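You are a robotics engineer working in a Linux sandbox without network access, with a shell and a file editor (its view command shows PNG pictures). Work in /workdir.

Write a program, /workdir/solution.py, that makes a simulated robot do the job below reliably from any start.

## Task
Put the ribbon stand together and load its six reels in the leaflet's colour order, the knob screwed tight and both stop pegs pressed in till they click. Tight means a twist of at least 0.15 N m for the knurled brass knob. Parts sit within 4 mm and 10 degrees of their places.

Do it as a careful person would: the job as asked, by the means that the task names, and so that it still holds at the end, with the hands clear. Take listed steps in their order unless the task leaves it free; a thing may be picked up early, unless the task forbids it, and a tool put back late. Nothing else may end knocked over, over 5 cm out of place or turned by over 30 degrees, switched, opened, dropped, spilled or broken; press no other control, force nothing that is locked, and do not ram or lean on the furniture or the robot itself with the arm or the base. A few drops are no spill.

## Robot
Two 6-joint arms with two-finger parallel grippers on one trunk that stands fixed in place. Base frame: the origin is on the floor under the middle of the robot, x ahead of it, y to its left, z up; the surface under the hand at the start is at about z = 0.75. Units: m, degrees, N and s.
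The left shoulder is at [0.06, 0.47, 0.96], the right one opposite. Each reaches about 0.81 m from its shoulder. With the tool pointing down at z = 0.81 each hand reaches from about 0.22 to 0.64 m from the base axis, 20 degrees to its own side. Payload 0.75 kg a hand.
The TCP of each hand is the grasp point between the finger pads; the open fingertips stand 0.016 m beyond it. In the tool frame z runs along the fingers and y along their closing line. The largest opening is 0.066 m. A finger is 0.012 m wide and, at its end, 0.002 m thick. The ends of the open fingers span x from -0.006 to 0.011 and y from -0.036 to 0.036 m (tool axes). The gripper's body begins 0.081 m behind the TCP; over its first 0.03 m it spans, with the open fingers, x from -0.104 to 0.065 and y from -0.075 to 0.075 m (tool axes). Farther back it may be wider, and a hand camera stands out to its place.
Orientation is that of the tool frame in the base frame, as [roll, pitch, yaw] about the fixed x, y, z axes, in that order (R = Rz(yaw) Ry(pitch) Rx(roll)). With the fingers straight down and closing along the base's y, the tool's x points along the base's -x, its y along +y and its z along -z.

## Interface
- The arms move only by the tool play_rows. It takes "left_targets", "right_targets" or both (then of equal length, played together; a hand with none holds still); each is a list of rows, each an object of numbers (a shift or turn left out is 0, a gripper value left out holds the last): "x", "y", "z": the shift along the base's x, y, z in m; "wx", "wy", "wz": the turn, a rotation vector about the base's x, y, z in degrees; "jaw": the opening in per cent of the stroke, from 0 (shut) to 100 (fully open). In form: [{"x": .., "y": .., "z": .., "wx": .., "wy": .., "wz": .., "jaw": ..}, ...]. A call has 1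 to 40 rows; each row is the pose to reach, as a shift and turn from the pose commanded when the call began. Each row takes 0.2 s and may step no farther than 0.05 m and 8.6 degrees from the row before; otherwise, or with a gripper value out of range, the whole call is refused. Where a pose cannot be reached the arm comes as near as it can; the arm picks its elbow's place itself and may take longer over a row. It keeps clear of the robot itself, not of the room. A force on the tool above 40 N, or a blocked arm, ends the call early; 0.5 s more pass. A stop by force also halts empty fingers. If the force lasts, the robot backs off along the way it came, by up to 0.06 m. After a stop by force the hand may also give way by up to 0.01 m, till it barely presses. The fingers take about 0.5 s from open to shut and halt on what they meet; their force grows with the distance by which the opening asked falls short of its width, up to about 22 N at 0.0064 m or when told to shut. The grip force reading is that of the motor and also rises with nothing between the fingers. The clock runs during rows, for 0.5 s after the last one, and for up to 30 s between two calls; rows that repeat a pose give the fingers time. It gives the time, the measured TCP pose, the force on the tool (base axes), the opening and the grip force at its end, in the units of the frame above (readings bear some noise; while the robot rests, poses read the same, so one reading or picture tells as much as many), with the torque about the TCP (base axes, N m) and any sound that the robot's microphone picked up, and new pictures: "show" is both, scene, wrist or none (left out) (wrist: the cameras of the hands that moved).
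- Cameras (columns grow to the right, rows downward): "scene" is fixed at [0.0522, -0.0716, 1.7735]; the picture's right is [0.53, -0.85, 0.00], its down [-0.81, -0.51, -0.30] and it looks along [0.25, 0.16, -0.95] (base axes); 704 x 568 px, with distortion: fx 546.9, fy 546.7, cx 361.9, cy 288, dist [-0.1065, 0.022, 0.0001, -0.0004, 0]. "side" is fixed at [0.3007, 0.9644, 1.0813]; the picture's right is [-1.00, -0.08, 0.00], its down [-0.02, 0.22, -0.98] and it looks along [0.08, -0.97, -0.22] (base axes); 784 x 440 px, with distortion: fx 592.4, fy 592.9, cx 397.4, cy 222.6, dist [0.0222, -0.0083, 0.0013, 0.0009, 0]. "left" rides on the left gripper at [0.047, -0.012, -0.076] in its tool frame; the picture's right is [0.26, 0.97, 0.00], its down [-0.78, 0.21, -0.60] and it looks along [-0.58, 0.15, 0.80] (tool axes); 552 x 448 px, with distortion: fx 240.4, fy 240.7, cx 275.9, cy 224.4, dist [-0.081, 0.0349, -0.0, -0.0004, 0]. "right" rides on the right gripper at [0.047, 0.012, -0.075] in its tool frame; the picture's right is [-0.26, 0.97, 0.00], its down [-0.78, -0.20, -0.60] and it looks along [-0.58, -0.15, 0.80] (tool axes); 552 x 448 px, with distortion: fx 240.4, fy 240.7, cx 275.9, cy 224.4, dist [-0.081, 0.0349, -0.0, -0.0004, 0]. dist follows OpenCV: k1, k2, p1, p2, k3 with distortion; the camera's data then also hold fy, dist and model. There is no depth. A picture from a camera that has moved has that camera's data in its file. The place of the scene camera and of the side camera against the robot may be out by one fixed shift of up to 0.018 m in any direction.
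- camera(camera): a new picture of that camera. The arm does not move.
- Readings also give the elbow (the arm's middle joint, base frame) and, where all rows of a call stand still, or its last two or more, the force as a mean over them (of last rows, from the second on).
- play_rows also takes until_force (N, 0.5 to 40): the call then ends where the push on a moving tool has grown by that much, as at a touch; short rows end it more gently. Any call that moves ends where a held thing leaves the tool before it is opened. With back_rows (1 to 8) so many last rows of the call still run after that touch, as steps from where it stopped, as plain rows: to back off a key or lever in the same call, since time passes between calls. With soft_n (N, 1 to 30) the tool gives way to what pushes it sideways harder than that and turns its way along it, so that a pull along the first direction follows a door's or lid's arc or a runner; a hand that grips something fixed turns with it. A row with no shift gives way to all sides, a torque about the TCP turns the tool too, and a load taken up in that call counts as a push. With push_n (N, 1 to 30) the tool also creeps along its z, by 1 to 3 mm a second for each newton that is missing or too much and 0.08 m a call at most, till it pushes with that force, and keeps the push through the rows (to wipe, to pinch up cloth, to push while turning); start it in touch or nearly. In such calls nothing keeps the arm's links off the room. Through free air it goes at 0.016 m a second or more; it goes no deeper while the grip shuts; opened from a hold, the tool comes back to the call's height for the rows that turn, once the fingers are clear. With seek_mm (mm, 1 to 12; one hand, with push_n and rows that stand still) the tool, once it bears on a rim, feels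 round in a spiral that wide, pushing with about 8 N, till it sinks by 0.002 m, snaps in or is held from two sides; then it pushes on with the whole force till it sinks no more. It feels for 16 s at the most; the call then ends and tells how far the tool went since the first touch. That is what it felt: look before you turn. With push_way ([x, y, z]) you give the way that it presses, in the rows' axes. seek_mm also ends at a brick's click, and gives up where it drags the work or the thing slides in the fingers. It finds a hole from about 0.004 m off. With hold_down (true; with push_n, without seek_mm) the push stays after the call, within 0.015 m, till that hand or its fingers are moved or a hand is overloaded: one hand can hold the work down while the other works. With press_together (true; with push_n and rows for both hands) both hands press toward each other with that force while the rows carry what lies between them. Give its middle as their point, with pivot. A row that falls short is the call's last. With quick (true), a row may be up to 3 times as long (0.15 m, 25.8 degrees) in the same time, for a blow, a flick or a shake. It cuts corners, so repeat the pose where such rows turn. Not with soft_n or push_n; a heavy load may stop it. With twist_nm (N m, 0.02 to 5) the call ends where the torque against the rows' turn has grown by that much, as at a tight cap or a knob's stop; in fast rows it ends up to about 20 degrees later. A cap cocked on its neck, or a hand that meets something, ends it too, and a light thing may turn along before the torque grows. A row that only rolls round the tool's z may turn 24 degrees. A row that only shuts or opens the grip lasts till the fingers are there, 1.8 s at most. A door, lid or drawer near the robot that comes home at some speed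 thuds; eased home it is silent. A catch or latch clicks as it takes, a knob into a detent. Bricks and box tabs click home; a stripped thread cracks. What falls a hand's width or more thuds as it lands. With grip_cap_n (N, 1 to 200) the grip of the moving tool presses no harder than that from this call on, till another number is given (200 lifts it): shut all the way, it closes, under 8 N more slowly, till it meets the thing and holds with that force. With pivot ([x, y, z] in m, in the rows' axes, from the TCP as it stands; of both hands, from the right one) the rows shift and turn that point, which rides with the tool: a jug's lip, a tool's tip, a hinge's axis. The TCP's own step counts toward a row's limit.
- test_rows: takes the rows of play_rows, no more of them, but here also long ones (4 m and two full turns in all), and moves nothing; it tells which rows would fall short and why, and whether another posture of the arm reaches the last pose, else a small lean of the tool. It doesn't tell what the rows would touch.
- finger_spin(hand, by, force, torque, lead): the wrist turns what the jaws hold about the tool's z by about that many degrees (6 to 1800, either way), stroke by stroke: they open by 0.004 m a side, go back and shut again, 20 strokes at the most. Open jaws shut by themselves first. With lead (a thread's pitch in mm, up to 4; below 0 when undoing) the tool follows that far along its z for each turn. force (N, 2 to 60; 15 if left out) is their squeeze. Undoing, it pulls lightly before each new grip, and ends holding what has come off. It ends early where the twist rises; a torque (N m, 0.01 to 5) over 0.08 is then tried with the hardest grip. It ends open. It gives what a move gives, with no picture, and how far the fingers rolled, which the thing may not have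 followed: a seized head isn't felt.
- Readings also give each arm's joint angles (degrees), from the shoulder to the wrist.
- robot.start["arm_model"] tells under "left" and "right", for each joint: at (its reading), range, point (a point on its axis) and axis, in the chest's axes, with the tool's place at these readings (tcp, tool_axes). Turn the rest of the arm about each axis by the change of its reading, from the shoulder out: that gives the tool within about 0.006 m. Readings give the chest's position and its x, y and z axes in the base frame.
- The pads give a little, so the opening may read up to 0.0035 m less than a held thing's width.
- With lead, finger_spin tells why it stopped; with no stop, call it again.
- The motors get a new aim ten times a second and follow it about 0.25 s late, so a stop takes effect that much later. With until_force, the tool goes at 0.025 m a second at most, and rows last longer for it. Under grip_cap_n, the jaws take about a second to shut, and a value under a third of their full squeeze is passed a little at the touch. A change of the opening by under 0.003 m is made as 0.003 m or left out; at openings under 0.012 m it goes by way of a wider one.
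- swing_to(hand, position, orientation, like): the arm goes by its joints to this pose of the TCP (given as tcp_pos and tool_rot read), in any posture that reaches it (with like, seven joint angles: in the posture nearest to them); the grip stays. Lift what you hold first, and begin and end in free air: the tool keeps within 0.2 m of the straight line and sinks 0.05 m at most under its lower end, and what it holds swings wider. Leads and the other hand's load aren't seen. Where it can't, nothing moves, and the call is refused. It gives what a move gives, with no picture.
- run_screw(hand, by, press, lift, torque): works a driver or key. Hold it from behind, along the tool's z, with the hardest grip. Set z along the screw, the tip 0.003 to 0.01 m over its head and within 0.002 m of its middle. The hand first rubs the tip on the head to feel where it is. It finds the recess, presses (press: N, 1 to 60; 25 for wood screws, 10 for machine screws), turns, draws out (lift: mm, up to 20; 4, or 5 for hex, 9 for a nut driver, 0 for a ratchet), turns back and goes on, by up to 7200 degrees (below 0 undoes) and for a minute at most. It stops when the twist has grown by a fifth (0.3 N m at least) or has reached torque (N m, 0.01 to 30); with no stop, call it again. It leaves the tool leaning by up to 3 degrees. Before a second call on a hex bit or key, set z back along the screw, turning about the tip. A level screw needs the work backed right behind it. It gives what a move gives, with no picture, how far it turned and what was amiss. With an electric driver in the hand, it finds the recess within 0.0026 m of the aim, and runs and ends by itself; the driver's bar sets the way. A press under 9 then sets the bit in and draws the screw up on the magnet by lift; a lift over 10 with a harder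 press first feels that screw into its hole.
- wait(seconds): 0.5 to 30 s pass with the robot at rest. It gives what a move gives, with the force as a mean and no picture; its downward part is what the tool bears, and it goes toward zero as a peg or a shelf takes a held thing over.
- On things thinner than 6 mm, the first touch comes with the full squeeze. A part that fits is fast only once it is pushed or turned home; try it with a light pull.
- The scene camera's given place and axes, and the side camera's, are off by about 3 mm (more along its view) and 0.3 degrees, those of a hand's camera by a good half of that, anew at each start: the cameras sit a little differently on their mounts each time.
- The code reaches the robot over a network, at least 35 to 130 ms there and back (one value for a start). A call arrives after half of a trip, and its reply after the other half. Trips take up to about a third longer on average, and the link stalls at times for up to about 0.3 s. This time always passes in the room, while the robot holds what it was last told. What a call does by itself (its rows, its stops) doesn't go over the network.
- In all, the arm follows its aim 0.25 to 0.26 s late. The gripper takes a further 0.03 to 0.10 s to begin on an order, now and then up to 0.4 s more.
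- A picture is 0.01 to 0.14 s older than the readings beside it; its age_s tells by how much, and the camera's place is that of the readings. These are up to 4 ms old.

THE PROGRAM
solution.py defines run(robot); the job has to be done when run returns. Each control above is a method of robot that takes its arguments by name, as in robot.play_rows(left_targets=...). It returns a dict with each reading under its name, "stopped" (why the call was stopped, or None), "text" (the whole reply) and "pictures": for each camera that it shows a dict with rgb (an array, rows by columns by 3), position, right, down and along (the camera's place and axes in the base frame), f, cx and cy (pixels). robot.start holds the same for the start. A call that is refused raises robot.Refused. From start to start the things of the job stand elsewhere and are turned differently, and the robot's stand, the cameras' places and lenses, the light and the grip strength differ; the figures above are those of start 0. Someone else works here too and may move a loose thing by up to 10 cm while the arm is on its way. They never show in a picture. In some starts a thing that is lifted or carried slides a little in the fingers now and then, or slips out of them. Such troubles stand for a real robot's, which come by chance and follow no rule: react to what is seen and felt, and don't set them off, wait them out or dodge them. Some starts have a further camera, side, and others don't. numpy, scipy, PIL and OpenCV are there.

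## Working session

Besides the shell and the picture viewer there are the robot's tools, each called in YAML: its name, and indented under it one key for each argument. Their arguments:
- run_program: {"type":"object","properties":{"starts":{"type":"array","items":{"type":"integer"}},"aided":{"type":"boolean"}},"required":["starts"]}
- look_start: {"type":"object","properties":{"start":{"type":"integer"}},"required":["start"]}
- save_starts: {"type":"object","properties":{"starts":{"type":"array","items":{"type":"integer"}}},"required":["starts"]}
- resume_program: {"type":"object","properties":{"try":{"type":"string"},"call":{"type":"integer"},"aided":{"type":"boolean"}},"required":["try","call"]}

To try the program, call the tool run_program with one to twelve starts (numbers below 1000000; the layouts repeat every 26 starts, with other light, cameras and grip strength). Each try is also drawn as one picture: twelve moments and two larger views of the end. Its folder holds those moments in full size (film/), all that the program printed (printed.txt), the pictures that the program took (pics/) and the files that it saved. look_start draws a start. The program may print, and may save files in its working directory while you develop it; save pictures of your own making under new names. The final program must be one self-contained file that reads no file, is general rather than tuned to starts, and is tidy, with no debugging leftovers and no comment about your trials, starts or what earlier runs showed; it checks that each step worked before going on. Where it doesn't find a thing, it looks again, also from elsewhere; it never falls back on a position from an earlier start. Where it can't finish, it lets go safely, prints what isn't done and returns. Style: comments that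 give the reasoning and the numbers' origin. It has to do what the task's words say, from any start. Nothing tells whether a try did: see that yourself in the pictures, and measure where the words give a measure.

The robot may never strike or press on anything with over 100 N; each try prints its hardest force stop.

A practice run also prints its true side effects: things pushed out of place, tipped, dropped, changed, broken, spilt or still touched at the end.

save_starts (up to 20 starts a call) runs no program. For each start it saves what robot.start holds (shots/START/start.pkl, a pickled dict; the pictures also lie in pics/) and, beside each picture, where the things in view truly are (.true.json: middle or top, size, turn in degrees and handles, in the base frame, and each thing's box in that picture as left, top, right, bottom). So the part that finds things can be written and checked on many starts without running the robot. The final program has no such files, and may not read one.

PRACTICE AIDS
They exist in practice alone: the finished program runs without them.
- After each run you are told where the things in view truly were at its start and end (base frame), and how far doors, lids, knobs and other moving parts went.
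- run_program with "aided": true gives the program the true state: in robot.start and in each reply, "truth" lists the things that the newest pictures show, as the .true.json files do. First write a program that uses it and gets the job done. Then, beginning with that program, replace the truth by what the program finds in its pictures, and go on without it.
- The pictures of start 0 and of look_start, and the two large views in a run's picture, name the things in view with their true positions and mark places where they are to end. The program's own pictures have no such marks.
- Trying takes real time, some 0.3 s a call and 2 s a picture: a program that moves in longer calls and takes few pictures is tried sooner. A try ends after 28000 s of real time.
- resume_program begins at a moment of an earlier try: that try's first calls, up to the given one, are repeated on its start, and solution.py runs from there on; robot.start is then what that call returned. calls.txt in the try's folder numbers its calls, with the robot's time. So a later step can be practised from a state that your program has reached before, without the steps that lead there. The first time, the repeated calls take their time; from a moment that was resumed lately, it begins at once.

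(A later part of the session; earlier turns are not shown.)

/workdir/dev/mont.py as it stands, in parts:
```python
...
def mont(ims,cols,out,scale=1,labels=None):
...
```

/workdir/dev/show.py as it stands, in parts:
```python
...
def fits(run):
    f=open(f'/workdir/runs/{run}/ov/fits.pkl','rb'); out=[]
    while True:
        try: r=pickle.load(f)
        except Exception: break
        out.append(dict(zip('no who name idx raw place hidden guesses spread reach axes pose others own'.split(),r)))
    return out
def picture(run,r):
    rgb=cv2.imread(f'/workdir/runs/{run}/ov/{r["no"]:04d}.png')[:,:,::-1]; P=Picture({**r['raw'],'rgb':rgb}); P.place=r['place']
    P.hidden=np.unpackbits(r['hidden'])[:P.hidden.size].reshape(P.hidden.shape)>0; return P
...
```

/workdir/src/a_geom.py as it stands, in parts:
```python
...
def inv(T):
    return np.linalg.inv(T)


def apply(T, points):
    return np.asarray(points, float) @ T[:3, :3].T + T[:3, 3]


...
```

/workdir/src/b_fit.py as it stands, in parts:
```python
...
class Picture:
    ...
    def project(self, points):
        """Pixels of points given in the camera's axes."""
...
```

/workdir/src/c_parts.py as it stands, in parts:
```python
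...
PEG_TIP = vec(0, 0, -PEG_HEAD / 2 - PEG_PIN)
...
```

```bash
cd /workdir; for s in 13 10 0; do echo "== $s"; awk '/STEP first stop peg/{f=1} f' runs/032_start$s/log.txt | grep -E "sight|push|held|!!!|PICK|>>|STEP" | cut -c1-190 | head -42; done
```

```text
== 13
 539  899.8 === STEP first stop peg cpu 69
 543  911.8 PICK stop peg left tilt 20 cost 1.4 at [271.5 362.  756.5] final True
 557  931.0   held stop peg 0.0116 [ 0.7  0.3 -2.5] [ 0.2 -0.4  0.5]
 560  938.7   sight stop peg [-125.5   -1.5  162.5] z[-0.7 -0.2 57.3] x[-55.3 -15.2  -0.7] TRUE [-124.3   -2.5  155. ] y-173 t1 [ 14.5 123.    6. ] y56 t90
 566  944.0   sight stop peg [-103.4   -1.7  151.9] z[ 9.9  3.  56.4] x[-54.2 -15.4  10.3] TRUE [-103.4   -2.2  145. ] y-172 t2 [ 14.5 123.    6. ] y56 t90
 579  955.7   sight stop peg [-104.7   -1.2  148.5] z[ 3.6 -0.1 57.2] x[-54.9 -16.1   3.4] TRUE [-103.4   -2.2  142. ] y-172 t10 [ 14.5 123.    6. ] y56 t90
 581  957.3   sight stop peg [-104.4   -1.2  152.4] z[-3.5 -2.6 57.1] x[-54.9 -15.9  -4.1] TRUE [-103.4   -2.2  147. ] y-172 t13 [ 14.5 123.    6. ] y56 t90
 592  966.9   sight stop peg [-104.5   -1.3  148.5] z[ 3.9  0.8 57.2] x[-54.8 -16.3   4. ] TRUE [-103.4   -2.2  142. ] y-171 t10 [ 14.5 123.    6. ] y56 t90
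 594  968.5   sight stop peg [-104.8   -1.3  153.9] z[-2.3 -0.  57.3] x[-55.  -15.8  -2.2] TRUE [-103.4   -2.2  147. ] y-172 t14 [ 14.5 123.    6. ] y56 t90
 602  975.3   sight stop peg [-104.3   -1.   148.1] z[ 3.9  0.8 57.2] x[-55.2 -14.9   4. ] TRUE [-102.6   -1.6  142. ] y-173 t11 [ 14.5 123.    6. ] y56 t90
 604  976.9   sight stop peg [-101.9   -1.7  150.9] z[ 0.7 -1.5 57.3] x[-55.2 -15.5   0.3] TRUE [-100.7   -2.7  145. ] y-172 t16 [ 14.5 123.    6. ] y56 t90
 608  980.0   sight stop peg [-103.5   -1.3  146.8] z[ 1.8  0.7 57.3] x[-55.4 -14.6   1.9] TRUE [-103.4   -2.2  142. ] y-173 t16 [ 14.5 123.    6. ] y56 t90
 609  981.8 !!! first stop peg: the stop peg does not find its hole
 611  984.6 === STEP first stop peg cpu 73
 624 1011.9 PICK stop peg left tilt 20 cost 0.1 at [564.3 475.1 756.5] final True
 638 1028.4   held stop peg 0.0116 [ 0.5  0.3 -0.6] [0.1 0.3 0.2]
 641 1035.3   sight stop peg [-128.9   -1.1  160.7] z[-0.5  0.9 57.3] x[-55.1 -15.6  -0.3] TRUE [-126.7   -4.3  156. ] y-172 t1 [ 14.5 123.    6. ] y56 t90
 647 1040.9   sight stop peg [-100.8   -3.3  152.8] z[ 2.5  0.7 57.2] x[-55.1 -15.6   2.6] TRUE [-101.7   -4.7  147. ] y-172 t1 [ 14.5 123.    6. ] y56 t90
 651 1043.9   sight stop peg [-104.6   -1.5  146.5] z[ 1.9  0.3 57.3] x[-55.  -15.8   1.9] TRUE [-104.8   -2.   141. ] y-172 t2 [ 14.5 123.    6. ] y56 t90
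 653 1045.7   sight stop peg [-105.     0.1  154.8] z[ 0.1 -0.3 57.3] x[-55.1 -15.8   0. ] TRUE [-104.6   -0.6  149. ] y-172 t4 [ 14.5 123.    6. ] y56 t90
 659 1050.6   sight stop peg [-104.6   -1.2  146.7] z[ 2.6 -0.5 57.2] x[-54.9 -16.3   2.4] TRUE [-104.8   -2.   142. ] y-171 t3 [ 14.5 123.    6. ] y56 t90
 661 1052.4   sight stop peg [-104.    -0.2  152.4] z[-2.6 -0.2 57.2] x[-54.9 -16.1  -2.6] TRUE [-104.6   -0.6  148. ] y-172 t6 [ 14.5 123.    6. ] y56 t90
 673 1063.0   sight stop peg [-105.    -1.6  146.7] z[-0.5 -0.  57.3] x[-55.1 -15.7  -0.5] TRUE [-105.7   -2.6  141. ] y-172 t4 [ 14.5 123.    6. ] y56 t90
 675 1064.8   sight stop peg [-105.    -1.7  150.8] z[ 8.8  0.3 56.6] x[-54.3 -16.    8.5] TRUE [-105.7   -2.6  146. ] y-171 t3 [ 14.5 123.    6. ] y56 t90
 688 1076.5   sight stop peg [-103.5   -1.1  146.6] z[ 0.8  0.6 57.3] x[-55.3 -15.    0.9] TRUE [-104.    -1.4  142. ] y-173 t12 [ 14.5 123.    6. ] y56 t90
 689 1078.2 !!! first stop peg: the stop peg does not find its hole
 691 1080.8 === STEP first stop peg cpu 79
 697 1096.2   sight stop peg [-125.3    0.3  161.6] z[-13.7  -2.1  55.6] x[-53.4 -15.5 -13.8] TRUE [-125.4   -0.9  157. ] y-172 t12 [ 14.5 123.    6. ] y56 t90
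 701 1099.9   sight stop peg [-105.6   -1.6  155. ] z[16.   1.3 55. ] x[-52.9 -15.3  15.8] TRUE [-105.7   -2.6  148. ] y-172 t2 [ 14.5 123.    6. ] y56 t90
 706 1104.6   sight stop peg [-104.9   -1.1  148.7] z[ 5.5  0.3 57. ] x[-55.2 -14.5   5.4] TRUE [-102.6   -1.6  142. ] y-173 t14 [ 14.5 123.    6. ] y56 t90
 708 1106.2   sight stop peg [-103.2   -3.7  150. ] z[ 2.   0.3 57.3] x[-55.1 -15.6   2. ] TRUE [-99.5  -4.3 143. ] y-172 t20 [ 14.5 123.    6. ] y56 t90
 712 1109.2   sight stop peg [-108.1   -1.9  150. ] z[ 3.8 -1.7 57.1] x[-55.2 -14.9   3.2] TRUE [-99.8  -2.1 142. ] y-173 t22 [ 14.5 123.    6. ] y56 t90
 714 1110.9   sight stop peg [-100.2   -1.1  146.9] z[-8.9 -0.1 56.6] x[-54.3 -16.1  -8.6] TRUE [-97.   -2.5 141. ] y-170 t26 [ 14.5 123.    6. ] y56 t90
 719 1115.2   sight stop peg [-102.9   -1.5  147.2] z[ 5.1  0.1 57.1] x[-55.1 -15.    4.9] TRUE [-102.    -2.5  142. ] y-172 t17 [ 14.5 123.    6. ] y56 t90
 721 1116.8   sight stop peg [-102.6   -2.   149.7] z[-4.5  1.3 57.1] x[-55.1 -15.3  -4. ] TRUE [-100.7   -2.7  145. ] y-171 t23 [ 14.5 123.    6. ] y56 t90
 726 1120.9   sight stop peg [-103.    -1.1  146.4] z[ 1.2  1.8 57.3] x[-55.1 -15.6   1.7] TRUE [-102.6   -1.6  142. ] y-172 t18 [ 14.5 123.    6. ] y56 t90
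 727 1122.7 !!! first stop peg: the stop peg does not find its hole
 729 1125.7 === STEP first stop peg cpu 82
 742 1153.0 PICK stop peg left tilt 20 cost 0.1 at [564.8 500.1 756.5] final True
 754 1168.0   held stop peg 0.0116 [ 0.1  0.1 -1.1] [-0.1  0.2 -0.4]
 757 1177.0   sight stop peg [-126.4   -2.4  163. ] z[ 0.3 -0.5 57.3] x[-55.1 -15.7   0.1] TRUE [-125.1   -3.1  155. ] y-173 t2 [ 14.5 123.    6. ] y56 t90
 763 1182.2   sight stop peg [-103.2   -1.1  152.7] z[ 3.5  1.7 57.2] x[-54.9 -15.8   3.9] TRUE [-102.6   -1.6  146. ] y-173 t1 [ 14.5 123.    6. ] y56 t90
== 10
 950 1249.5 === STEP first stop peg cpu 75
 952 1253.7 PICK stop peg right tilt 12 cost 0.3 at [ 331.3 -107.8  756.5] final True
 964 1271.0   held stop peg 0.0114 [ 0.3 -0.6 -0.1] [0.1 0.6 0.6]
 967 1279.2   sight stop peg [-123.5    4.5  163.6] z[ 1.6  0.8 57.3] x[-55.6 -13.9   1.7] TRUE [-122.     4.2  157. ] y-166 t1 [-236.1 -284.5    6. ] y-50 t90
 971 1282.4   sight stop peg [-102.7    2.   151.6] z[-2.9 -1.7 57.2] x[-55.5 -13.8  -3.3] TRUE [-102.3    1.5  145. ] y-166 t0 [-236.1 -284.5    6. ] y-50 t90
 983 1292.1   sight stop peg [-104.1    2.2  148.5] z[ 4.2  1.7 57.1] x[-55.1 -15.2   4.5] TRUE [-104.     0.4  142. ] y-165 t3 [-236.1 -284.5    6. ] y-50 t90
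 985 1293.5   sight stop peg [-105.3    0.8  151.7] z[-1.5  0.3 57.3] x[-55.5 -14.   -1.4] TRUE [-104.     0.4  144. ] y-166 t0 [-236.1 -284.5    6. ] y-50 t90
 991 1298.0   sight stop peg [-103.     2.1  149.5] z[-1.3 -1.1 57.3] x[-55.2 -15.2  -1.5] TRUE [-102.3    1.5  142. ] y-165 t1 [-236.1 -284.5    6. ] y-50 t90
 993 1299.5   sight stop peg [-103.9    1.7  149.1] z[ 7.5  3.1 56.7] x[-55.1 -13.7   8.1] TRUE [-103.2    1.   142. ] y-166 t4 [-236.1 -284.5    6. ] y-50 t90
1000 1305.2   sight stop peg [-103.4    1.8  148.8] z[-4.6 -2.3 57.1] x[-55.  -15.1  -5. ] TRUE [-102.3    1.5  142. ] y-165 t5 [-236.1 -284.5    6. ] y-50 t90
1002 1306.7   sight stop peg [-104.5    2.5  149.1] z[ 4.6  2.4 57.1] x[-55.4 -13.6   5.1] TRUE [-103.7    1.8  143. ] y-166 t1 [-236.1 -284.5    6. ] y-50 t90
1015 1317.2   sight stop peg [-102.8    1.6  148.4] z[-4.  -2.1 57.1] x[-55.  -15.3  -4.4] TRUE [-102.3    1.5  142. ] y-164 t5 [-236.1 -284.5    6. ] y-50 t90
1016 1318.7 !!! first stop peg: the stop peg does not find its hole
1018 1320.7 === STEP first stop peg cpu 79
1024 1341.1   sight stop peg [-124.6    1.2  164.2] z[-2.3 -0.5 57.3] x[-55.5 -13.9  -2.3] TRUE [-124.3    0.4  157. ] y-175 t1 [-236.1 -284.5    6. ] y-50 t90
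1028 1344.3   sight stop peg [-104.3    2.   152.9] z[-2.  -1.1 57.3] x[-55.5 -14.1  -2.2] TRUE [-103.7    1.8  146. ] y-175 t1 [-236.1 -284.5    6. ] y-50 t90
1036 1350.5   sight stop peg [-103.3    2.1  148.8] z[ 8.2  3.6 56.6] x[-54.7 -14.7   8.9] TRUE [-103.2    1.   142. ] y-174 t4 [-236.1 -284.5    6. ] y-50 t90
1038 1352.2   sight stop peg [-104.3   -0.4  152.1] z[-5.7 -2.7 57. ] x[-55.2 -13.9  -6.1] TRUE [-103.5   -0.4  145. ] y-175 t4 [-236.1 -284.5    6. ] y-50 t90
1043 1356.0   sight stop peg [-103.4    2.6  148.3] z[ 6.4  2.3 56.9] x[-55.  -14.7   6.8] TRUE [-103.7    1.8  142. ] y-174 t3 [-236.1 -284.5    6. ] y-50 t90
1045 1357.4   sight stop peg [-105.    -0.5  150.8] z[-1.9 -0.3 57.3] x[-55.6 -13.9  -1.9] TRUE [-104.3   -1.   144. ] y-175 t2 [-236.1 -284.5    6. ] y-50 t90
1049 1360.2   sight stop peg [-102.6    2.4  148.7] z[-2.6 -1.5 57.2] x[-55.3 -14.7  -2.9] TRUE [-102.3    1.5  142. ] y-174 t1 [-236.1 -284.5    6. ] y-50 t90
1051 1361.7   sight stop peg [-105.5    2.2  149.4] z[-0.7 -0.7 57.3] x[-55.5 -14.3  -0.8] TRUE [-104.6    1.3  142. ] y-175 t3 [-236.1 -284.5    6. ] y-50 t90
1061 1369.6   sight stop peg [-103.     2.1  148.6] z[-0.1 -0.8 57.3] x[-55.2 -15.2  -0.3] TRUE [-102.3    1.5  142. ] y-174 t5 [-236.1 -284.5    6. ] y-50 t90
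1062 1371.1 !!! first stop peg: the stop peg does not find its hole
1064 1373.1 === STEP first stop peg cpu 83
1070 1393.7   sight stop peg [-123.5    1.9  162. ] z[ 3.2  1.8 57.2] x[-55.5 -14.    3.5] TRUE [-123.4    0.9  155. ] y-175 t7 [-236.1 -284.5    6. ] y-50 t90
1074 1396.9   sight stop peg [-104.7    1.7  153.7] z[ 0.8 -0.1 57.3] x[-55.5 -14.2   0.7] TRUE [-103.7    1.8  147. ] y-175 t3 [-236.1 -284.5    6. ] y-50 t90
1082 1403.1   sight stop peg [-102.9    1.8  148.2] z[ 0.2 -0.5 57.3] x[-55.3 -15.    0.1] TRUE [-103.2    1.   142. ] y-174 t4 [-236.1 -284.5    6. ] y-50 t90
1084 1404.6   sight stop peg [-104.1    1.8  149.2] z[ 0.1  0.3 57.3] x[-55.6 -13.9   0.2] TRUE [-104.6    1.3  143. ] y-176 t5 [-236.1 -284.5    6. ] y-50 t90
1088 1407.4   sight stop peg [-104.     1.2  148.3] z[-0.8 -0.4 57.3] x[-55.2 -15.2  -0.9] TRUE [-103.2    1.   141. ] y-174 t4 [-236.1 -284.5    6. ] y-50 t90
1090 1408.8   sight stop peg [-103.2    3.   149.7] z[ 0.2  0.2 57.3] x[-55.6 -13.9   0.3] TRUE [-103.7    1.8  142. ] y-176 t6 [-236.1 -284.5    6. ] y-50 t90
1102 1418.5   sight stop peg [-104.7   -0.6  149. ] z[-0.9  0.2 57.3] x[-55.3 -15.   -0.8] TRUE [-103.5   -0.4  142. ] y-174 t2 [-236.1 -284.5    6. ] y-50 t90
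1104 1420.0   sight stop peg [-104.1    2.3  148.8] z[-1.3 -0.9 57.3] x[-55.6 -13.7  -1.5] TRUE [-103.7    1.8  142. ] y-175 t4 [-236.1 -284.5    6. ] y-50 t90
1116 1429.5   sight stop peg [-102.5    1.9  148.3] z[-4.2 -2.3 57.1] x[-55.1 -15.2  -4.7] TRUE [-103.2    1.   141. ] y-174 t8 [-236.1 -284.5    6. ] y-50 t90
1117 1431.2 !!! first stop peg: the stop peg does not find its hole
1119 1433.2 === STEP first stop peg cpu 87
1126 1454.9   sight stop peg [-122.9    1.6  161.2] z[ 8.2  3.2 56.6] x[-55.1 -13.3   8.7] TRUE [-123.4    0.9  155. ] y-176 t12 [-236.1 -284.5    6. ] y-50 t90
1130 1458.1   sight stop peg [-104.2    2.   153.5] z[ 1.9  0.6 57.3] x[-55.5 -14.1   2. ] TRUE [-103.7    1.8  147. ] y-175 t4 [-236.1 -284.5    6. ] y-50 t90
1136 1462.7   sight stop peg [-102.7    1.6  148.8] z[-1.1 -0.5 57.3] x[-55.3 -14.8  -1.1] TRUE [-103.2    1.   142. ] y-174 t3 [-236.1 -284.5    6. ] y-50 t90
1138 1464.2   sight stop peg [-104.2    1.5  148.9] z[-0.4 -0.5 57.3] x[-55.6 -13.9  -0.5] TRUE [-104.6    1.3  142. ] y-176 t5 [-236.1 -284.5    6. ] y-50 t90
1150 1473.8   sight stop peg [-104.     1.3  148.4] z[-0.9 -0.4 57.3] x[-55.3 -15.1  -0.9] TRUE [-103.2    1.   142. ] y-174 t4 [-236.1 -284.5    6. ] y-50 t90
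1152 1475.3   sight stop peg [-104.7    1.4  149.8] z[ 0.3  0.3 57.3] x[-55.5 -14.2   0.4] TRUE [-104.6    1.3  142. ] y-175 t6 [-236.1 -284.5    6. ] y-50 t90
== 0
 566  885.0 === STEP first stop peg cpu 71
 568  889.0 PICK stop peg right tilt 20 cost 2.5 at [ 437.8 -211.9  756.5] final True
 586  914.6   held stop peg 0.0119 [ 0.1 -0.1 -2.6] [0.3 1.2 0.9]
 590  925.5   sight stop peg [-128.1    3.6  160.5] z[ 0.2 -0.6 57.3] x[-57.3   2.    0.3] TRUE [-4.4 88.6  6. ] y-115 t90 [-125.5    3.3  152. ] y-176 t2
 594  928.9   sight stop peg [-103.     3.7  150. ] z[11.2  0.7 56.2] x[-56.2   1.8  11.1] TRUE [-4.4 88.6  6. ] y-115 t90 [-102.1    3.3  143. ] y-177 t2
 601  934.7   sight stop peg [-103.7    2.8  148.7] z[ 7.3 -0.8 56.8] x[-56.8   0.7   7.4] TRUE [-4.4 88.6  6. ] y-115 t90 [-101.     2.5  142. ] y-176 t10
 603  936.1   sight stop peg [-103.5    3.5  150.9] z[-5.1  1.5 57.1] x[-57.    2.1  -5.1] TRUE [-4.4 88.6  6. ] y-115 t90 [-100.2    3.7  145. ] y-177 t17
 610  941.5   sight stop peg [-102.5    3.3  146.9] z[ 5.7 -0.9 57. ] x[-57.    0.7   5.7] TRUE [-4.4 88.6  6. ] y-115 t90 [-101.1    3.5  142. ] y-176 t13
 612  943.0   sight stop peg [-102.5    4.2  152.9] z[-9.   0.9 56.6] x[-56.6   1.7  -9.1] TRUE [-4.4 88.6  6. ] y-115 t90 [-101.1    3.5  149. ] y-176 t18
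 621  950.2   sight stop peg [-103.     3.5  145.7] z[-3.5 -0.4 57.2] x[-57.2   0.7  -3.5] TRUE [-4.4 88.6  6. ] y-115 t90 [-103.1    3.1  142. ] y-176 t9
 623  951.9   sight stop peg [-103.9    4.4  150. ] z[ 9.5  2.  56.5] x[-56.5   2.1   9.4] TRUE [-4.4 88.6  6. ] y-115 t90 [-104.3    4.   147. ] y-177 t5
 636  962.6   sight stop peg [-103.8    3.5  145.8] z[-5.2 -0.3 57.1] x[-57.1   1.   -5.2] TRUE [-4.4 88.6  6. ] y-115 t90 [-103.1    3.1  142. ] y-176 t15
 637  964.2 !!! first stop peg: the stop peg does not find its hole
 639  966.4 === STEP first stop peg cpu 75
 645  983.8   sight stop peg [-124.2    3.1  161.8] z[-10.6  -2.7  56.2] x[-56.3   2.  -10.5] TRUE [-4.4 88.6  6. ] y-115 t90 [-124.3    2.5  158. ] y-175 t10
 649  987.0   sight stop peg [-105.7    3.5  155. ] z[ 1.   0.5 57.3] x[-57.3   2.    1. ] TRUE [-4.4 88.6  6. ] y-115 t90 [-104.1    3.   149. ] y-175 t1
 655  991.5   sight stop peg [-103.5    3.7  147. ] z[ 3.3 -1.5 57.2] x[-57.2   1.2   3.3] TRUE [-4.4 88.6  6. ] y-115 t90 [-103.1    3.1  142. ] y-174 t1
 657  993.0   sight stop peg [-107.3    1.8  151. ] z[ 1.2 -2.4 57.2] x[-57.2   2.1   1.3] TRUE [-4.4 88.6  6. ] y-115 t90 [-105.9    1.6  145. ] y-175 t2
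 665  999.1   sight stop peg [-103.4    2.9  148.4] z[ 6.4 -1.7 56.9] x[-56.9   0.7   6.4] TRUE [-4.4 88.6  6. ] y-115 t90 [-101.     2.5  142. ] y-174 t5
 667 1000.6   sight stop peg [-101.3    3.   150.1] z[-6.   2.7 56.9] x[-56.9   1.7  -6.1] TRUE [-4.4 88.6  6. ] y-115 t90 [-101.     2.5  147. ] y-175 t11
 672 1004.3   sight stop peg [-103.5    4.4  145.2] z[-1.4  0.8 57.3] x[-57.3   1.   -1.4] TRUE [-4.4 88.6  6. ] y-115 t90 [-104.3    4.   141. ] y-174 t4
 673 1006.8   push 12 [448.4  25.3 891.7] F [-9.7 -7.5 11.7]
 674 1009.0   push 16 [449.1  27.6 888.5] F [-8.  -7.9 16.4]
 675 1011.2   push 20 [450.5  28.5 877.3] F [-12.8 -14.   20.2]
 676 1013.1   >> play_rows ['stopped in row 7 (right hand): the held thing left the tool; the commanded pose is now the measured one']
 677 1013.9   push 24 [451.8  24.3 834.4] F [ 0.4  0.9 -0.1]
 677 1013.9 !!! first stop peg: the stop peg does not click
 680 1019.0 === STEP first stop peg cpu 77
 683 1026.6 PICK stop peg right tilt 36 cost 4.2 at [ 548.7 -424.3  756.9] final True
 685 1035.2 !!! first stop peg: the stop peg is not where it was
 688 1038.6 === STEP first stop peg cpu 81
 690 1043.2 PICK stop peg left tilt 20 cost 1.9 at [387.9 144.1 756.5] final False
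 702 1061.0   held stop peg 0.0115 [ 0.9 -0.1 -2.2] [-0.1  2.1 -0.3]
 712 1079.1 PICK stop peg right tilt 20 cost 0.1 at [289.9 -50.8 756.5] final True
 727 1097.2   held stop peg 0.0119 [ 0.2 -0.2 -3.3] [0.2 0.9 0.6]
 731 1109.1   sight stop peg [-125.2    5.2  161.6] z[-1.2  0.4 57.3] x[-57.2   2.6  -1.2] TRUE [-125.3    2.3  158. ] y169 t1 [-99.6   0.7 141. ] y-169 t17
 733 1111.4   >> swing_to ['heard: thud']
 735 1112.3   sight stop peg [-104.4    2.5  154. ] z[-0.3  0.1 57.3] x[-57.3   1.5  -0.3] TRUE [-103.9    2.   150. ] y169 t2 [-393.8   56.5    6. ] y-54 t90
 739 1115.0   sight stop peg [-102.4    3.3  145.3] z[ 1.1 -0.5 57.3] x[-57.3   1.    1.2] TRUE [-102.1    3.3  141. ] y170 t2 [-397.4   59.9    5. ] y-64 t82
 740 1117.4   push 12 [450.2  28.3 894.3] F [-8.9 -8.9 12.5]
 741 1119.6   push 16 [450.6  31.2 891.7] F [-7.5 -4.7 16.2]
 742 1121.8   push 20 [451.7  32.4 880.5] F [-10.2  -9.1  20.5]
```

```bash
cd /workdir/dev; cat show.py | head -70; python3 show.py 3 2 auto 032_10:971,983,985,991 
```

```text
from lib import *
KINDS=[STAND]+[REEL]*6+[BAR,BLOCK,KNOB,PEG,PEG]
def fits(run):
    f=open(f'/workdir/runs/{run}/ov/fits.pkl','rb'); out=[]
    while True:
        try: r=pickle.load(f)
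        except Exception: break
        out.append(dict(zip('no who name idx raw place hidden guesses spread reach axes pose others own'.split(),r)))
    return out
def picture(run,r):
    rgb=cv2.imread(f'/workdir/runs/{run}/ov/{r["no"]:04d}.png')[:,:,::-1]; P=Picture({**r['raw'],'rgb':rgb}); P.place=r['place']
    P.hidden=np.unpackbits(r['hidden'])[:P.hidden.size].reshape(P.hidden.shape)>0; return P
def bodies(r,T=None):
    T=r['pose'] if T is None else T
    return [(KINDS[i].shape,T@inv(r['own'])@W if rides else W) for i,W,rides in r['others'] if i>=0 and rides<2]
def draw(run,no,zoom=2,box=None,F=None):
    rs=[r for r in (F or fits(run)) if r['no']==no]; P=picture(run,rs[0])
    im=cv2.resize(P.rgb.astype(np.uint8)[:,:,::-1],None,fx=zoom,fy=zoom,interpolation=cv2.INTER_CUBIC); allp=[]
    for k,r in enumerate(rs):
        P=picture(run,r); ic=inv(P.place)
        firm=[(KINDS[i].shape,inv(r['own'])@W) for i,W,rides in r['others'] if rides==2]
        S=Group([(KINDS[r['idx']].shape,np.eye(4))]+firm) if firm else KINDS[r['idx']].shape
        _,px,n,st,w=visible_edges(P,S,ic@r['pose'],[(s,ic@W) for s,W in bodies(r)]); allp.append(px)
        for p in px: cv2.circle(im,tuple(map(int,np.rint((p+0.5)*zoom-0.5))),1 if zoom>2.5 else 0,[(0,255,0),(255,255,0),(255,0,255),(0,255,255)][k%4],-1)
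    if box=='auto':
        p=np.vstack(allp); box=[*np.maximum(p.min(0)-15,0),*(p.max(0)+15)] if len(p) else None
    if box is not None: b=(np.array(box)*zoom).astype(int); im=im[b[1]:b[3],b[0]:b[2]]
    return im
if __name__=='__main__':
    # show.py zoom cols box run:no,no ...
    zoom=float(sys.argv[1]); box=None if sys.argv[3]=='-' else 'auto' if sys.argv[3]=='auto' else eval(sys.argv[3]); ims=[]; tags=[]
    for a in sys.argv[4:]:
        run,nos=a.split(':'); run=glob.glob('/workdir/runs/'+run.replace('_','_start'))[0].split('/')[-1]; F=fits(run)
        for no in nos.split(','): ims.append(draw(run,int(no),zoom,box,F)); tags.append(f'{run[9:]}:{no}')
    mont(ims,int(sys.argv[2]),'/workdir/v/a.png',1.0,tags)
```

View /workdir/v/a.png

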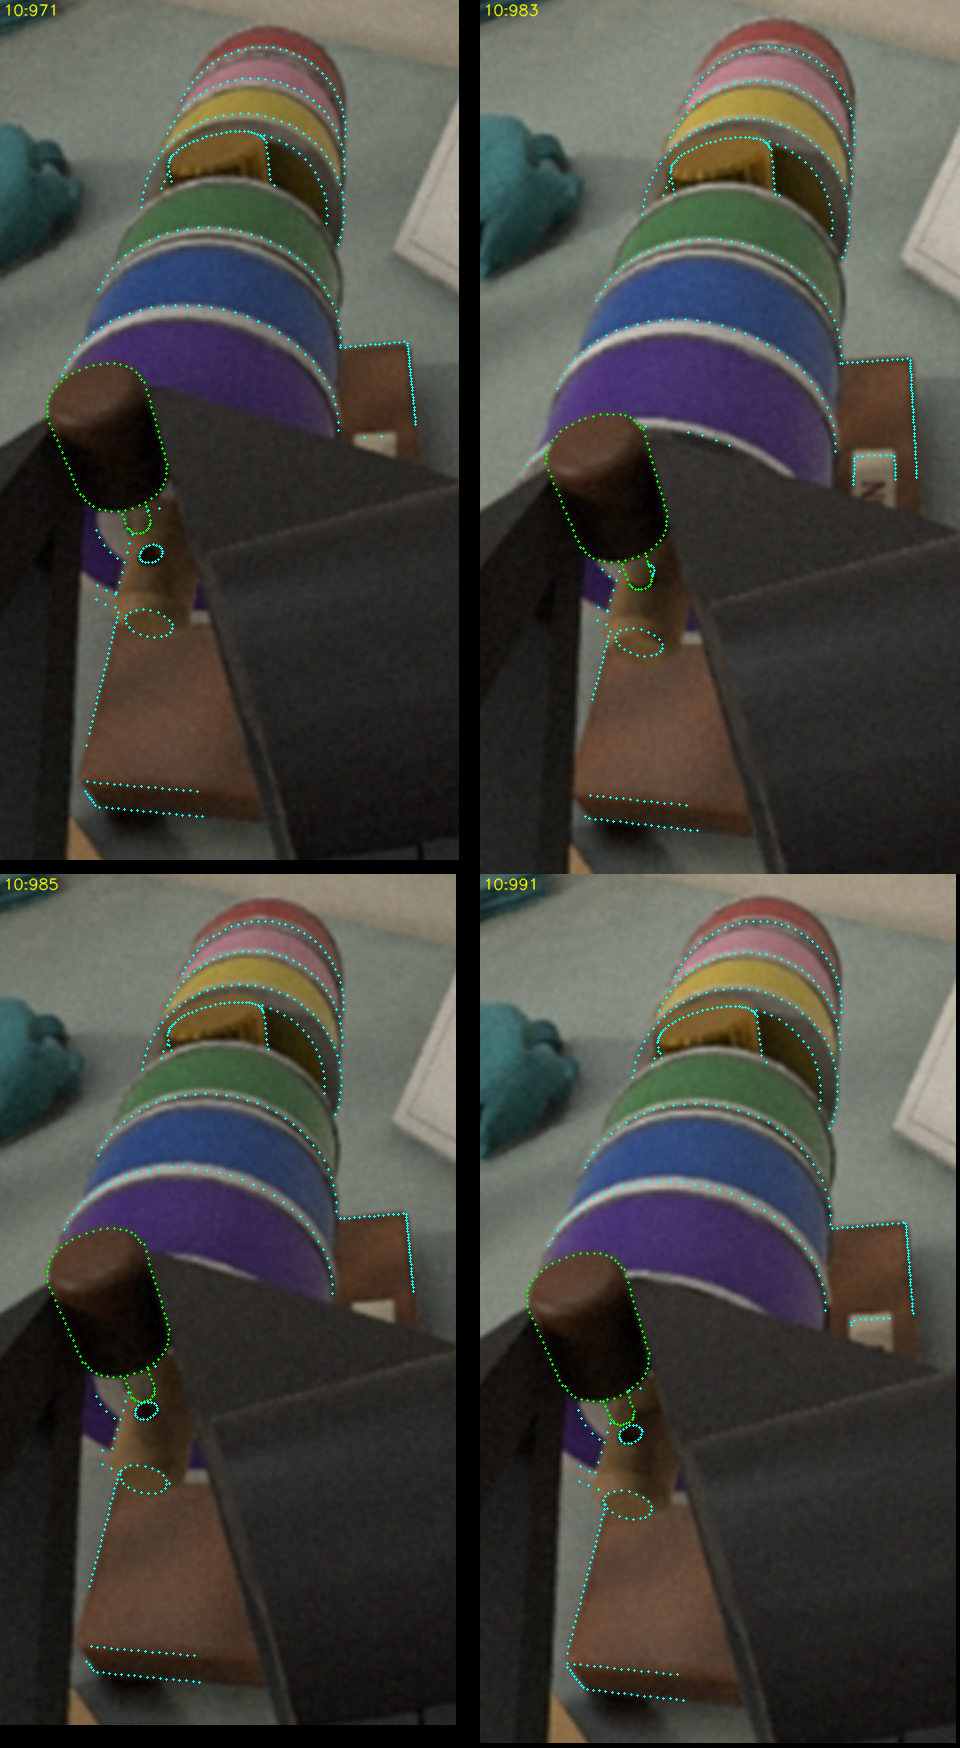

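```bash
cd /workdir/dev; cat > an_pegraw.py <<'E'
from show import *
ims=[];tags=[]
for a in sys.argv[1:]:
    run,nos=a.split(':'); run=glob.glob('/workdir/runs/'+run.replace('_','_start'))[0].split('/')[-1]; F=fits(run)
    for no in nos.split(','):
        r=[r for r in F if r['no']==int(no) and r['name']=='stop peg'][0]; P=picture(run,r)
        c=P.project(apply(inv(P.place)@r['pose'],np.array([PEG_TIP])))[0].astype(int)
        im=P.rgb[c[1]-30:c[1]+30,c[0]-25:c[0]+25].astype(float); im=np.clip((im/np.percentile(im,99))**0.7*255,0,255).astype(np.uint8)
        ims.append(cv2.resize(im[:,:,::-1],None,fx=5,fy=5,interpolation=cv2.INTER_CUBIC)); tags.append(f'{run[9:]}:{no}')
mont(ims,6,'/workdir/v/a.png',1.0,tags)
E
python3 an_pegraw.py 032_10:967,971,983,985,991,1000 032_13:560,566,579,647,651,653 032_0:590,594,601,655,672,739
```

```text
(no output)
```

View /workdir/v/a.png

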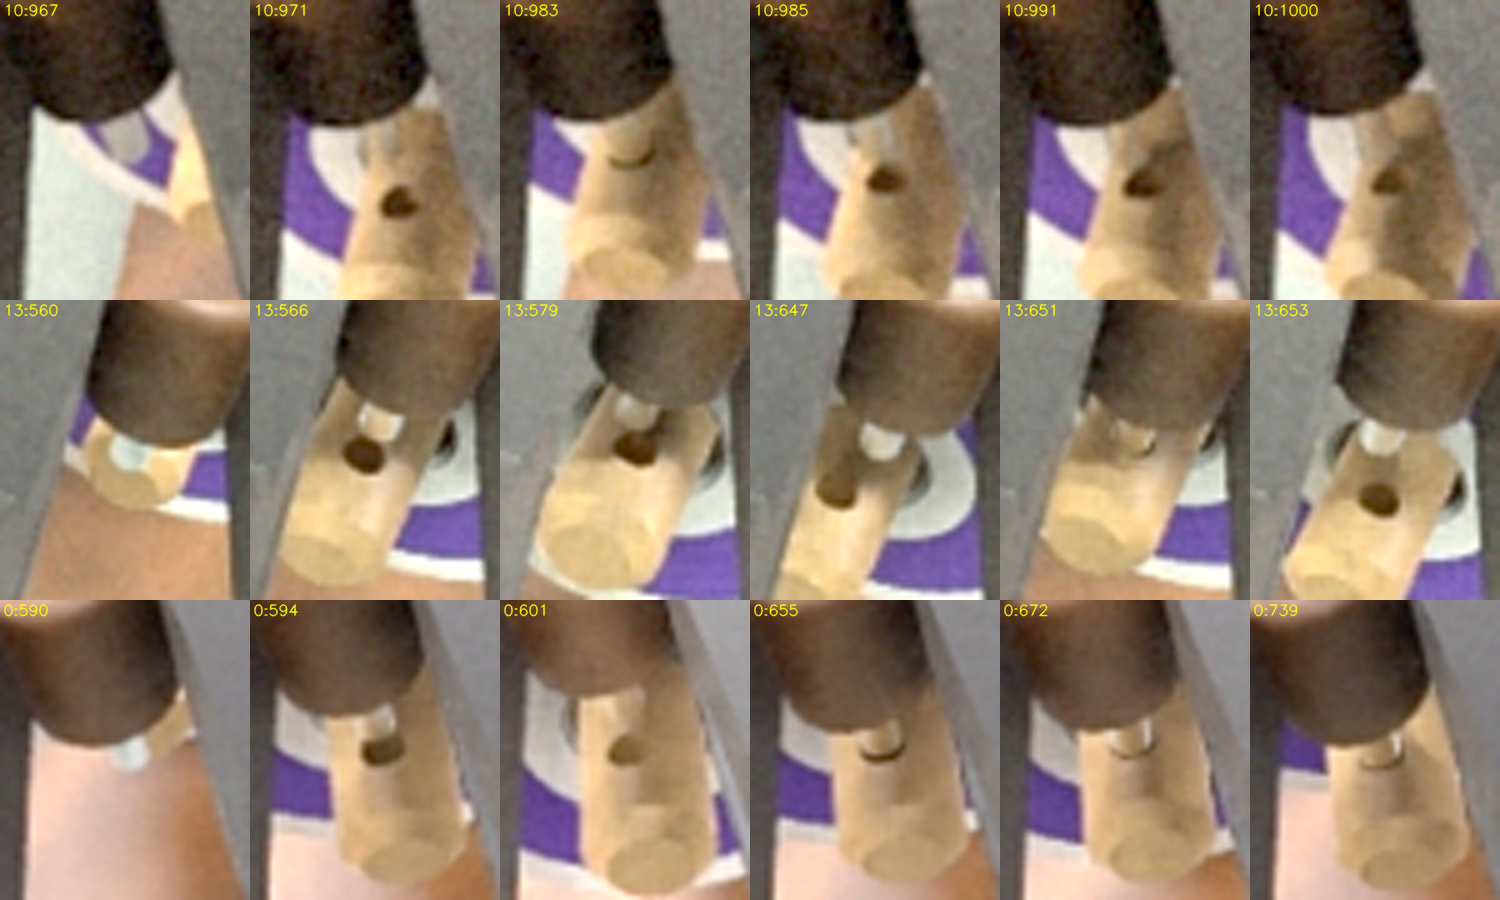

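```bash
cd /workdir; awk '/STEP first stop peg/{f=1} f' runs/032_start24/log.txt | grep -E "sight|push|held|!!!|PICK|>>|STEP" | sed -E 's/ x\[[^]]*\]//' | cut -c1-170 | tail -42; ls exp
```

```text
 921 1221.5   push 24 [482.5 408.1 880.7] F [-2.7  5.4 17.5]
 921 1221.5 !!! second stop peg: the stop peg does not click
 923 1224.1 === STEP second stop peg cpu 80
 929 1237.2   sight stop peg [124.7  -0.  161.7] z[ 0.3  1.9 57.3] TRUE [-104.7    1.   131. ] y-170 t0 [124.4  -1.8 168. ] y2 t62
 935 1241.9   sight stop peg [104.6   1.1 153.6] z[ 3.2  1.6 57.2] TRUE [-104.7    1.   131. ] y-170 t0 [103.4  -0.5 159. ] y6 t62
 943 1247.9   sight stop peg [104.9   0.6 142.5] z[-0.8  0.6 57.3] TRUE [-104.7    1.   131. ] y-170 t0 [102.9  -1.9 148. ] y8 t59
 944 1250.2   push 12 [476.3 404.2 881.4] F [-8.   0.1 15.3]
 945 1252.4   push 16 [476.7 404.1 880.9] F [-10.1  -2.   17.7]
 946 1254.6   push 20 [477.4 404.  880.2] F [-9.8 -1.2 23.4]
 947 1256.7   push 24 [478.4 403.7 879.5] F [-12.6  -2.5  25.6]
 947 1256.7 !!! second stop peg: the stop peg does not click
 949 1259.3 === STEP second stop peg cpu 80
 955 1273.4   sight stop peg [123.5   2.4 161.9] z[-1.6 -0.8 57.3] TRUE [-105.2    4.1  131. ] y-172 t0 [121.8  -3.2 167. ] y7 t59
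 961 1278.2   sight stop peg [104.4   1.3 153.1] z[ 2.9  0.4 57.2] TRUE [-105.2    4.1  131. ] y-172 t0 [102.5  -3.2 159. ] y5 t61
 967 1282.5   sight stop peg [105.3   0.6 143.6] z[-0.9  0.7 57.3] TRUE [-105.2    4.1  131. ] y-172 t0 [103.   -4.1 148. ] y5 t59
 968 1284.9   push 12 [478.2 404.  883.2] F [-8.   0.6  9.4]
 969 1287.0   push 16 [479.1 404.5 880.3] F [-10.5   0.2  18.4]
 970 1289.2   push 20 [479.8 404.3 879.7] F [-12.7  -0.5  22.4]
 971 1291.3   push 24 [480.2 404.  879.2] F [-13.4   0.4  26.1]
 971 1291.3 !!! second stop peg: the stop peg does not click
 973 1294.0 === STEP second stop peg cpu 81
 979 1308.1   sight stop peg [123.2   2.3 161.5] z[-0.8 -0.3 57.3] TRUE [-104.8    5.4  131. ] y-173 t0 [121.8  -5.4 168. ] y4 t64
 985 1312.9   sight stop peg [103.    0.6 152.6] z[ 2.8  0.8 57.2] TRUE [-104.8    5.4  131. ] y-173 t0 [101.7  -6.  160. ] y3 t65
 997 1322.2   sight stop peg [102.3   0.3 143.3] z[ 0.8  0.  57.3] TRUE [-104.8    5.4  131. ] y-173 t0 [101.7  -6.  151. ] y4 t63
 999 1324.0   sight stop peg [104.1   0.8 154.6] z[ 2.6  2.3 57.2] TRUE [-104.8    5.4  131. ] y-173 t0 [103.1  -6.4 162. ] y4 t62
1009 1331.5   sight stop peg [105.3   1.  144.6] z[ 1.2  1.6 57.3] TRUE [-104.8    5.4  131. ] y-173 t0 [102.2  -6.8 151. ] y7 t59
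1010 1333.9   push 12 [480.9 402.8 882.7] F [-3.7  1.5 13.6]
1011 1336.1   push 16 [481.4 402.5 881.6] F [-7.3  2.  18.8]
1012 1338.2   push 20 [481.7 402.6 880.7] F [-9.5  1.  22.1]
1013 1340.4   push 24 [482.3 402.4 880.2] F [-11.3   1.6  26.8]
1013 1340.4 !!! second stop peg: the stop peg does not click
1015 1343.0 === STEP second stop peg cpu 83
1028 1370.4 PICK stop peg left tilt 20 cost 0.1 at [575.  478.8 756.4] final True
1040 1384.4   held stop peg 0.0115 [-0.3  0.1 -1.9] [ 0.1 -0.3  0.3]
1043 1392.6   sight stop peg [126.1   3.4 160.8] z[ 1.5 -1.2 57.3] TRUE [-104.4    6.8  131. ] y-173 t0 [127.1  -0.4 156. ] y-81 t1
1049 1397.5   sight stop peg [107.1   4.1 155.5] z[ 0.1 -1.9 57.3] TRUE [-104.4    6.8  131. ] y-173 t0 [105.6  -2.7 148. ] y-82 t2
1058 1404.2   sight stop peg [104.9   1.2 147. ] z[ 9.  -0.8 56.6] TRUE [-104.4    6.8  131. ] y-173 t0 [102.6  -5.5 139. ] y-83 t3
1060 1405.8   sight stop peg [104.3   0.5 154. ] z[-11.1   2.5  56.2] TRUE [-104.4    6.8  131. ] y-173 t0 [103.1  -6.4 146. ] y-84 t12
1071 1414.7   sight stop peg [105.    0.7 146. ] z[ 0.9  0.3 57.3] TRUE [-104.4    6.8  131. ] y-173 t0 [102.6  -5.5 139. ] y-85 t2
1072 1417.1   >> play_rows ['heard: snap']
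1072 1417.1   push 12 [481.9 397.  887.8] F [-5.5  1.7 14.3]
1076 1425.0 !!! Done: the stand is together, loaded and pegged.
common.py
debug.py
e1.py
e10.py
e11.py
e12.py
e13.py
e14.py
e15.py
e16.py
e17.py
e18.py
e19.py
e2.py
e20.py
e3.py
e4.py
e5.py
e6.py
e7.py
e8.py
e9.py
k1.py
lab.py
```

```bash
cd /workdir; grep -l seek_mm exp/*.py; for s in 24 13 10 0; do grep "fit measure_hold stop peg" runs/032_start$s/log.txt | awk '{printf "%s:%s/%s ", $8, $10, $12}' | cut -c1-900; echo; done; sed -n '/^def fit_shape/,$p' src/b_fit.py; grep -n "IN_HAND\|ON_TABLE =" src/*.py
```

```text
726:0.75/37 729:0.89/27 733:0.89/24 746:0.88/24 748:0.87/23 756:0.89/24 758:0.88/22 764:0.87/23 766:0.84/23 778:0.87/23 787:0.92/24 808:0.98/31 811:0.87/26 817:0.87/24 825:0.90/20 847:0.83/46 850:0.89/42 870:0.80/39 873:0.87/26 879:0.80/27 888:0.76/21 890:0.67/21 896:0.77/25 898:0.73/24 908:0.62/21 910:0.86/30 917:0.75/21 929:0.45/15 935:0.61/20 943:0.77/18 955:0.47/15 961:0.45/14 967:0.74/18 979:0.46/15 985:0.66/21 997:0.67/15 999:0.47/15 1009:0.72/16 1021:0.45/20 1040:0.74/37 1043:0.94/32 1049:0.75/25 1058:0.77/22 1060:0.85/29 1071:0.67/21 

557:0.82/41 560:0.90/30 566:0.73/27 579:0.79/30 581:0.77/26 592:0.80/31 594:0.61/22 602:0.72/28 604:0.58/22 608:0.73/29 617:0.87/44 638:0.94/47 641:0.88/29 647:0.77/27 651:0.72/21 653:0.85/28 659:0.67/24 661:0.79/27 673:0.69/20 675:0.82/31 688:0.80/30 697:0.89/29 701:0.84/32 706:0.70/27 708:0.69/26 712:0.59/24 714:0.71/25 719:0.63/24 721:0.57/20 726:0.75/29 735:0.92/46 754:0.89/44 757:0.91/30 763:0.66/22 769:0.78/29 771:0.78/26 775:0.76/28 777:0.75/26 783:0.75/28 785:0.73/26 789:0.64/25 798:0.93/47 817:0.89/44 820:0.90/29 826:0.69/21 834:0.73/21 836:0.69/22 841:0.71/24 843:0.70/25 852:0.73/27 854:0.72/23 859:0.79/29 868:0.89/27 872:0.78/29 885:0.84/31 897:0.56/20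 901:0.59/21 907:0.69/17 909:0.50/19 916:0.67/19 925:0.56/29 

964:0.96/50 967:0.76/31 971:0.87/32 983:0.71/26 985:0.81/31 991:0.76/29 993:0.84/32 1000:0.79/31 1002:0.75/30 1015:0.72/28 1024:0.76/32 1028:0.88/34 1036:0.83/32 1038:0.85/33 1043:0.77/30 1045:0.75/31 1049:0.76/31 1051:0.76/29 1061:0.69/27 1070:0.85/36 1074:0.87/35 1082:0.76/31 1084:0.80/32 1088:0.77/31 1090:0.80/32 1102:0.79/33 1104:0.70/28 1116:0.81/31 1126:0.91/39 1130:0.94/39 1136:0.77/32 1138:0.83/34 1150:0.76/31 1152:0.76/31 1164:0.73/30 1166:0.77/32 1174:0.78/33 1183:0.80/43 1212:0.93/47 1215:0.71/31 1221:0.74/25 1227:0.78/28 1229:0.74/29 1242:0.55/24 1244:0.71/28 1251:0.72/28 1253:0.80/32 1262:0.71/27 1271:0.77/34 1275:0.76/29 1287:0.74/29 1289:0.77/30 1298:0.78/30 1300:0.72/28 1305:0.71/27 1307:0.91/33 1318:0.69/23 1324:0.85/44 

586:0.76/39 590:0.91/31 594:0.87/32 601:0.53/22 603:0.49/18 610:0.60/25 612:0.83/28 621:0.80/24 623:0.74/29 636:0.71/22 645:0.89/29 649:0.73/25 655:0.79/28 657:0.75/27 665:0.77/29 667:0.62/21 672:0.79/22 702:0.78/32 704:0.78/44 727:0.90/47 731:0.83/29 735:0.83/29 739:0.84/22 

def fit_shape(picture, shape, X, spread, reaches=(8, 5, 3, 2, 2), screens=(), prior=None):
    """Refine pose X (camera axes) so that the shape's edges lie on the picture's.

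    `spread` gives how far the pose may stray from `prior` (X if left out): three turns in
    degrees and three shifts in m, in the shape's axes. `reaches` are the search widths in px.
    """
    prior = X if prior is None else prior
    stiffness = 1.0 / np.concatenate([np.radians(spread[:3]), spread[3:]]) ** 2
    result = Fit(X)
    for reach in reaches:
        points, pixels, normal, step, weight = visible_edges(picture, shape, X, screens)
        if len(points) < 8:
            return Fit(X)
        offsets = np.arange(-reach - 1, reach + 1.01, 0.5)
        response, light = edge_profiles(picture, pixels, normal, step, offsets)
        contrast = response / (light + 20.0)
        peak = np.zeros(response.shape, bool)
        peak[:, 1:-1] = (response[:, 1:-1] >= response[:, :-2]) & (response[:, 1:-1] > response[:, 2:])
        # A step of 1.5 % of the brightness per px stands clear of the grain.
        merit = np.where(peak & (contrast > 0.015), contrast / (np.abs(contrast) + 0.06), 0.0)
        best = (merit * np.exp(-0.5 * (offsets / (0.8 * reach)) ** 2)).argmax(1).clip(1, len(offsets) - 2)
        rows = np.arange(len(best))
        a, b, c = (response[rows, best + k] for k in (-1, 0, 1))
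        found = offsets[best] + 0.25 * np.clip((a - c) / np.minimum(a - 2 * b + c, -1e-6), -1, 1)
        trust = weight * merit[rows, best]
        goal = (pixels * normal).sum(1) + found
        probes = [twist(X, d) for d in np.eye(6) * 1e-5]
        J = np.column_stack([((picture.project(apply(P, points)) - pixels) * normal).sum(1) / 1e-5 for P in probes])
        for scale in (0.6 * reach, 0.4 * reach, 0.25 * reach):
            miss = goal - (picture.project(apply(X, points)) * normal).sum(1)
            w = trust / (1 + (miss / max(scale, 0.6)) ** 2) ** 2 / 0.5 ** 2
            away = inv(prior) @ X
            away = np.concatenate([cv2.Rodrigues(away[:3, :3])[0][:, 0], away[:3, :3].T @ away[:3, 3]])
            H = J.T @ (J * w[:, None]) + np.diag(stiffness)
            X = twist(X, np.linalg.solve(H, J.T @ (w * miss) - stiffness * away))
        amount = float(weight[(trust > 0) & (np.abs(miss) < 1.0)].sum())
        result = Fit(X, amount / weight.sum(), amount)
    return result


def slide_search(picture, shape, X, reach, screens=(), count=1):
    """Poses near X, turned about the camera, whose edges best meet the picture's within `reach` px."""
    points, pixels, normal, step, weight = visible_edges(picture, shape, X, screens)
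    if len(points) < 8:
        return [X]
    every = slice(None, None, max(1, len(points) // 150))
    seen, normal, step, weight = apply(X, points[every]), normal[every], step[every], weight[every]
    axes = frame(seen.mean(0), (1, 0, 0))
    grid = np.arange(-reach, reach + 0.1, 2.0)
    turns = np.stack(np.meshgrid(grid, grid), -1).reshape(-1, 2) / picture.f
    turns = Rotation.from_rotvec(turns @ axes[:, :2].T).as_matrix()
    spots = picture.project(seen @ turns.transpose(0, 2, 1))
    slope = sum(picture.sample(picture.slopes[k], spots) * normal[:, k, None] for k in (0, 1))
    contrast = np.where(step.any(1), np.maximum((slope * step).sum(2), 0), 0.6 * np.linalg.norm(slope, axis=2))
    score = ((contrast / (contrast + 0.03)) @ weight).reshape(len(grid), -1)
    tops = np.flatnonzero(score == ndimage.maximum_filter(score, 5))
    return [pose(turns[k]) @ X for k in tops[np.argsort(-score.ravel()[tops])][:count]]


src/d_find.py:9:ON_TABLE = vec(1, 1, 10, 0.01, 0.01, 0.002)     # base axes; the arm's own error is the only tilt
src/d_find.py:11:IN_HAND = vec(2, 6, 2, 0.003, 0.001, 0.003)     # tool axes; the pads set all but the turn about y
src/f_cell.py:269:            fit = fit_thing(view, part, guesses, slack * IN_HAND, 0.003 * (slack - 1), self.known(part), arm.pose[:3, :3])
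```

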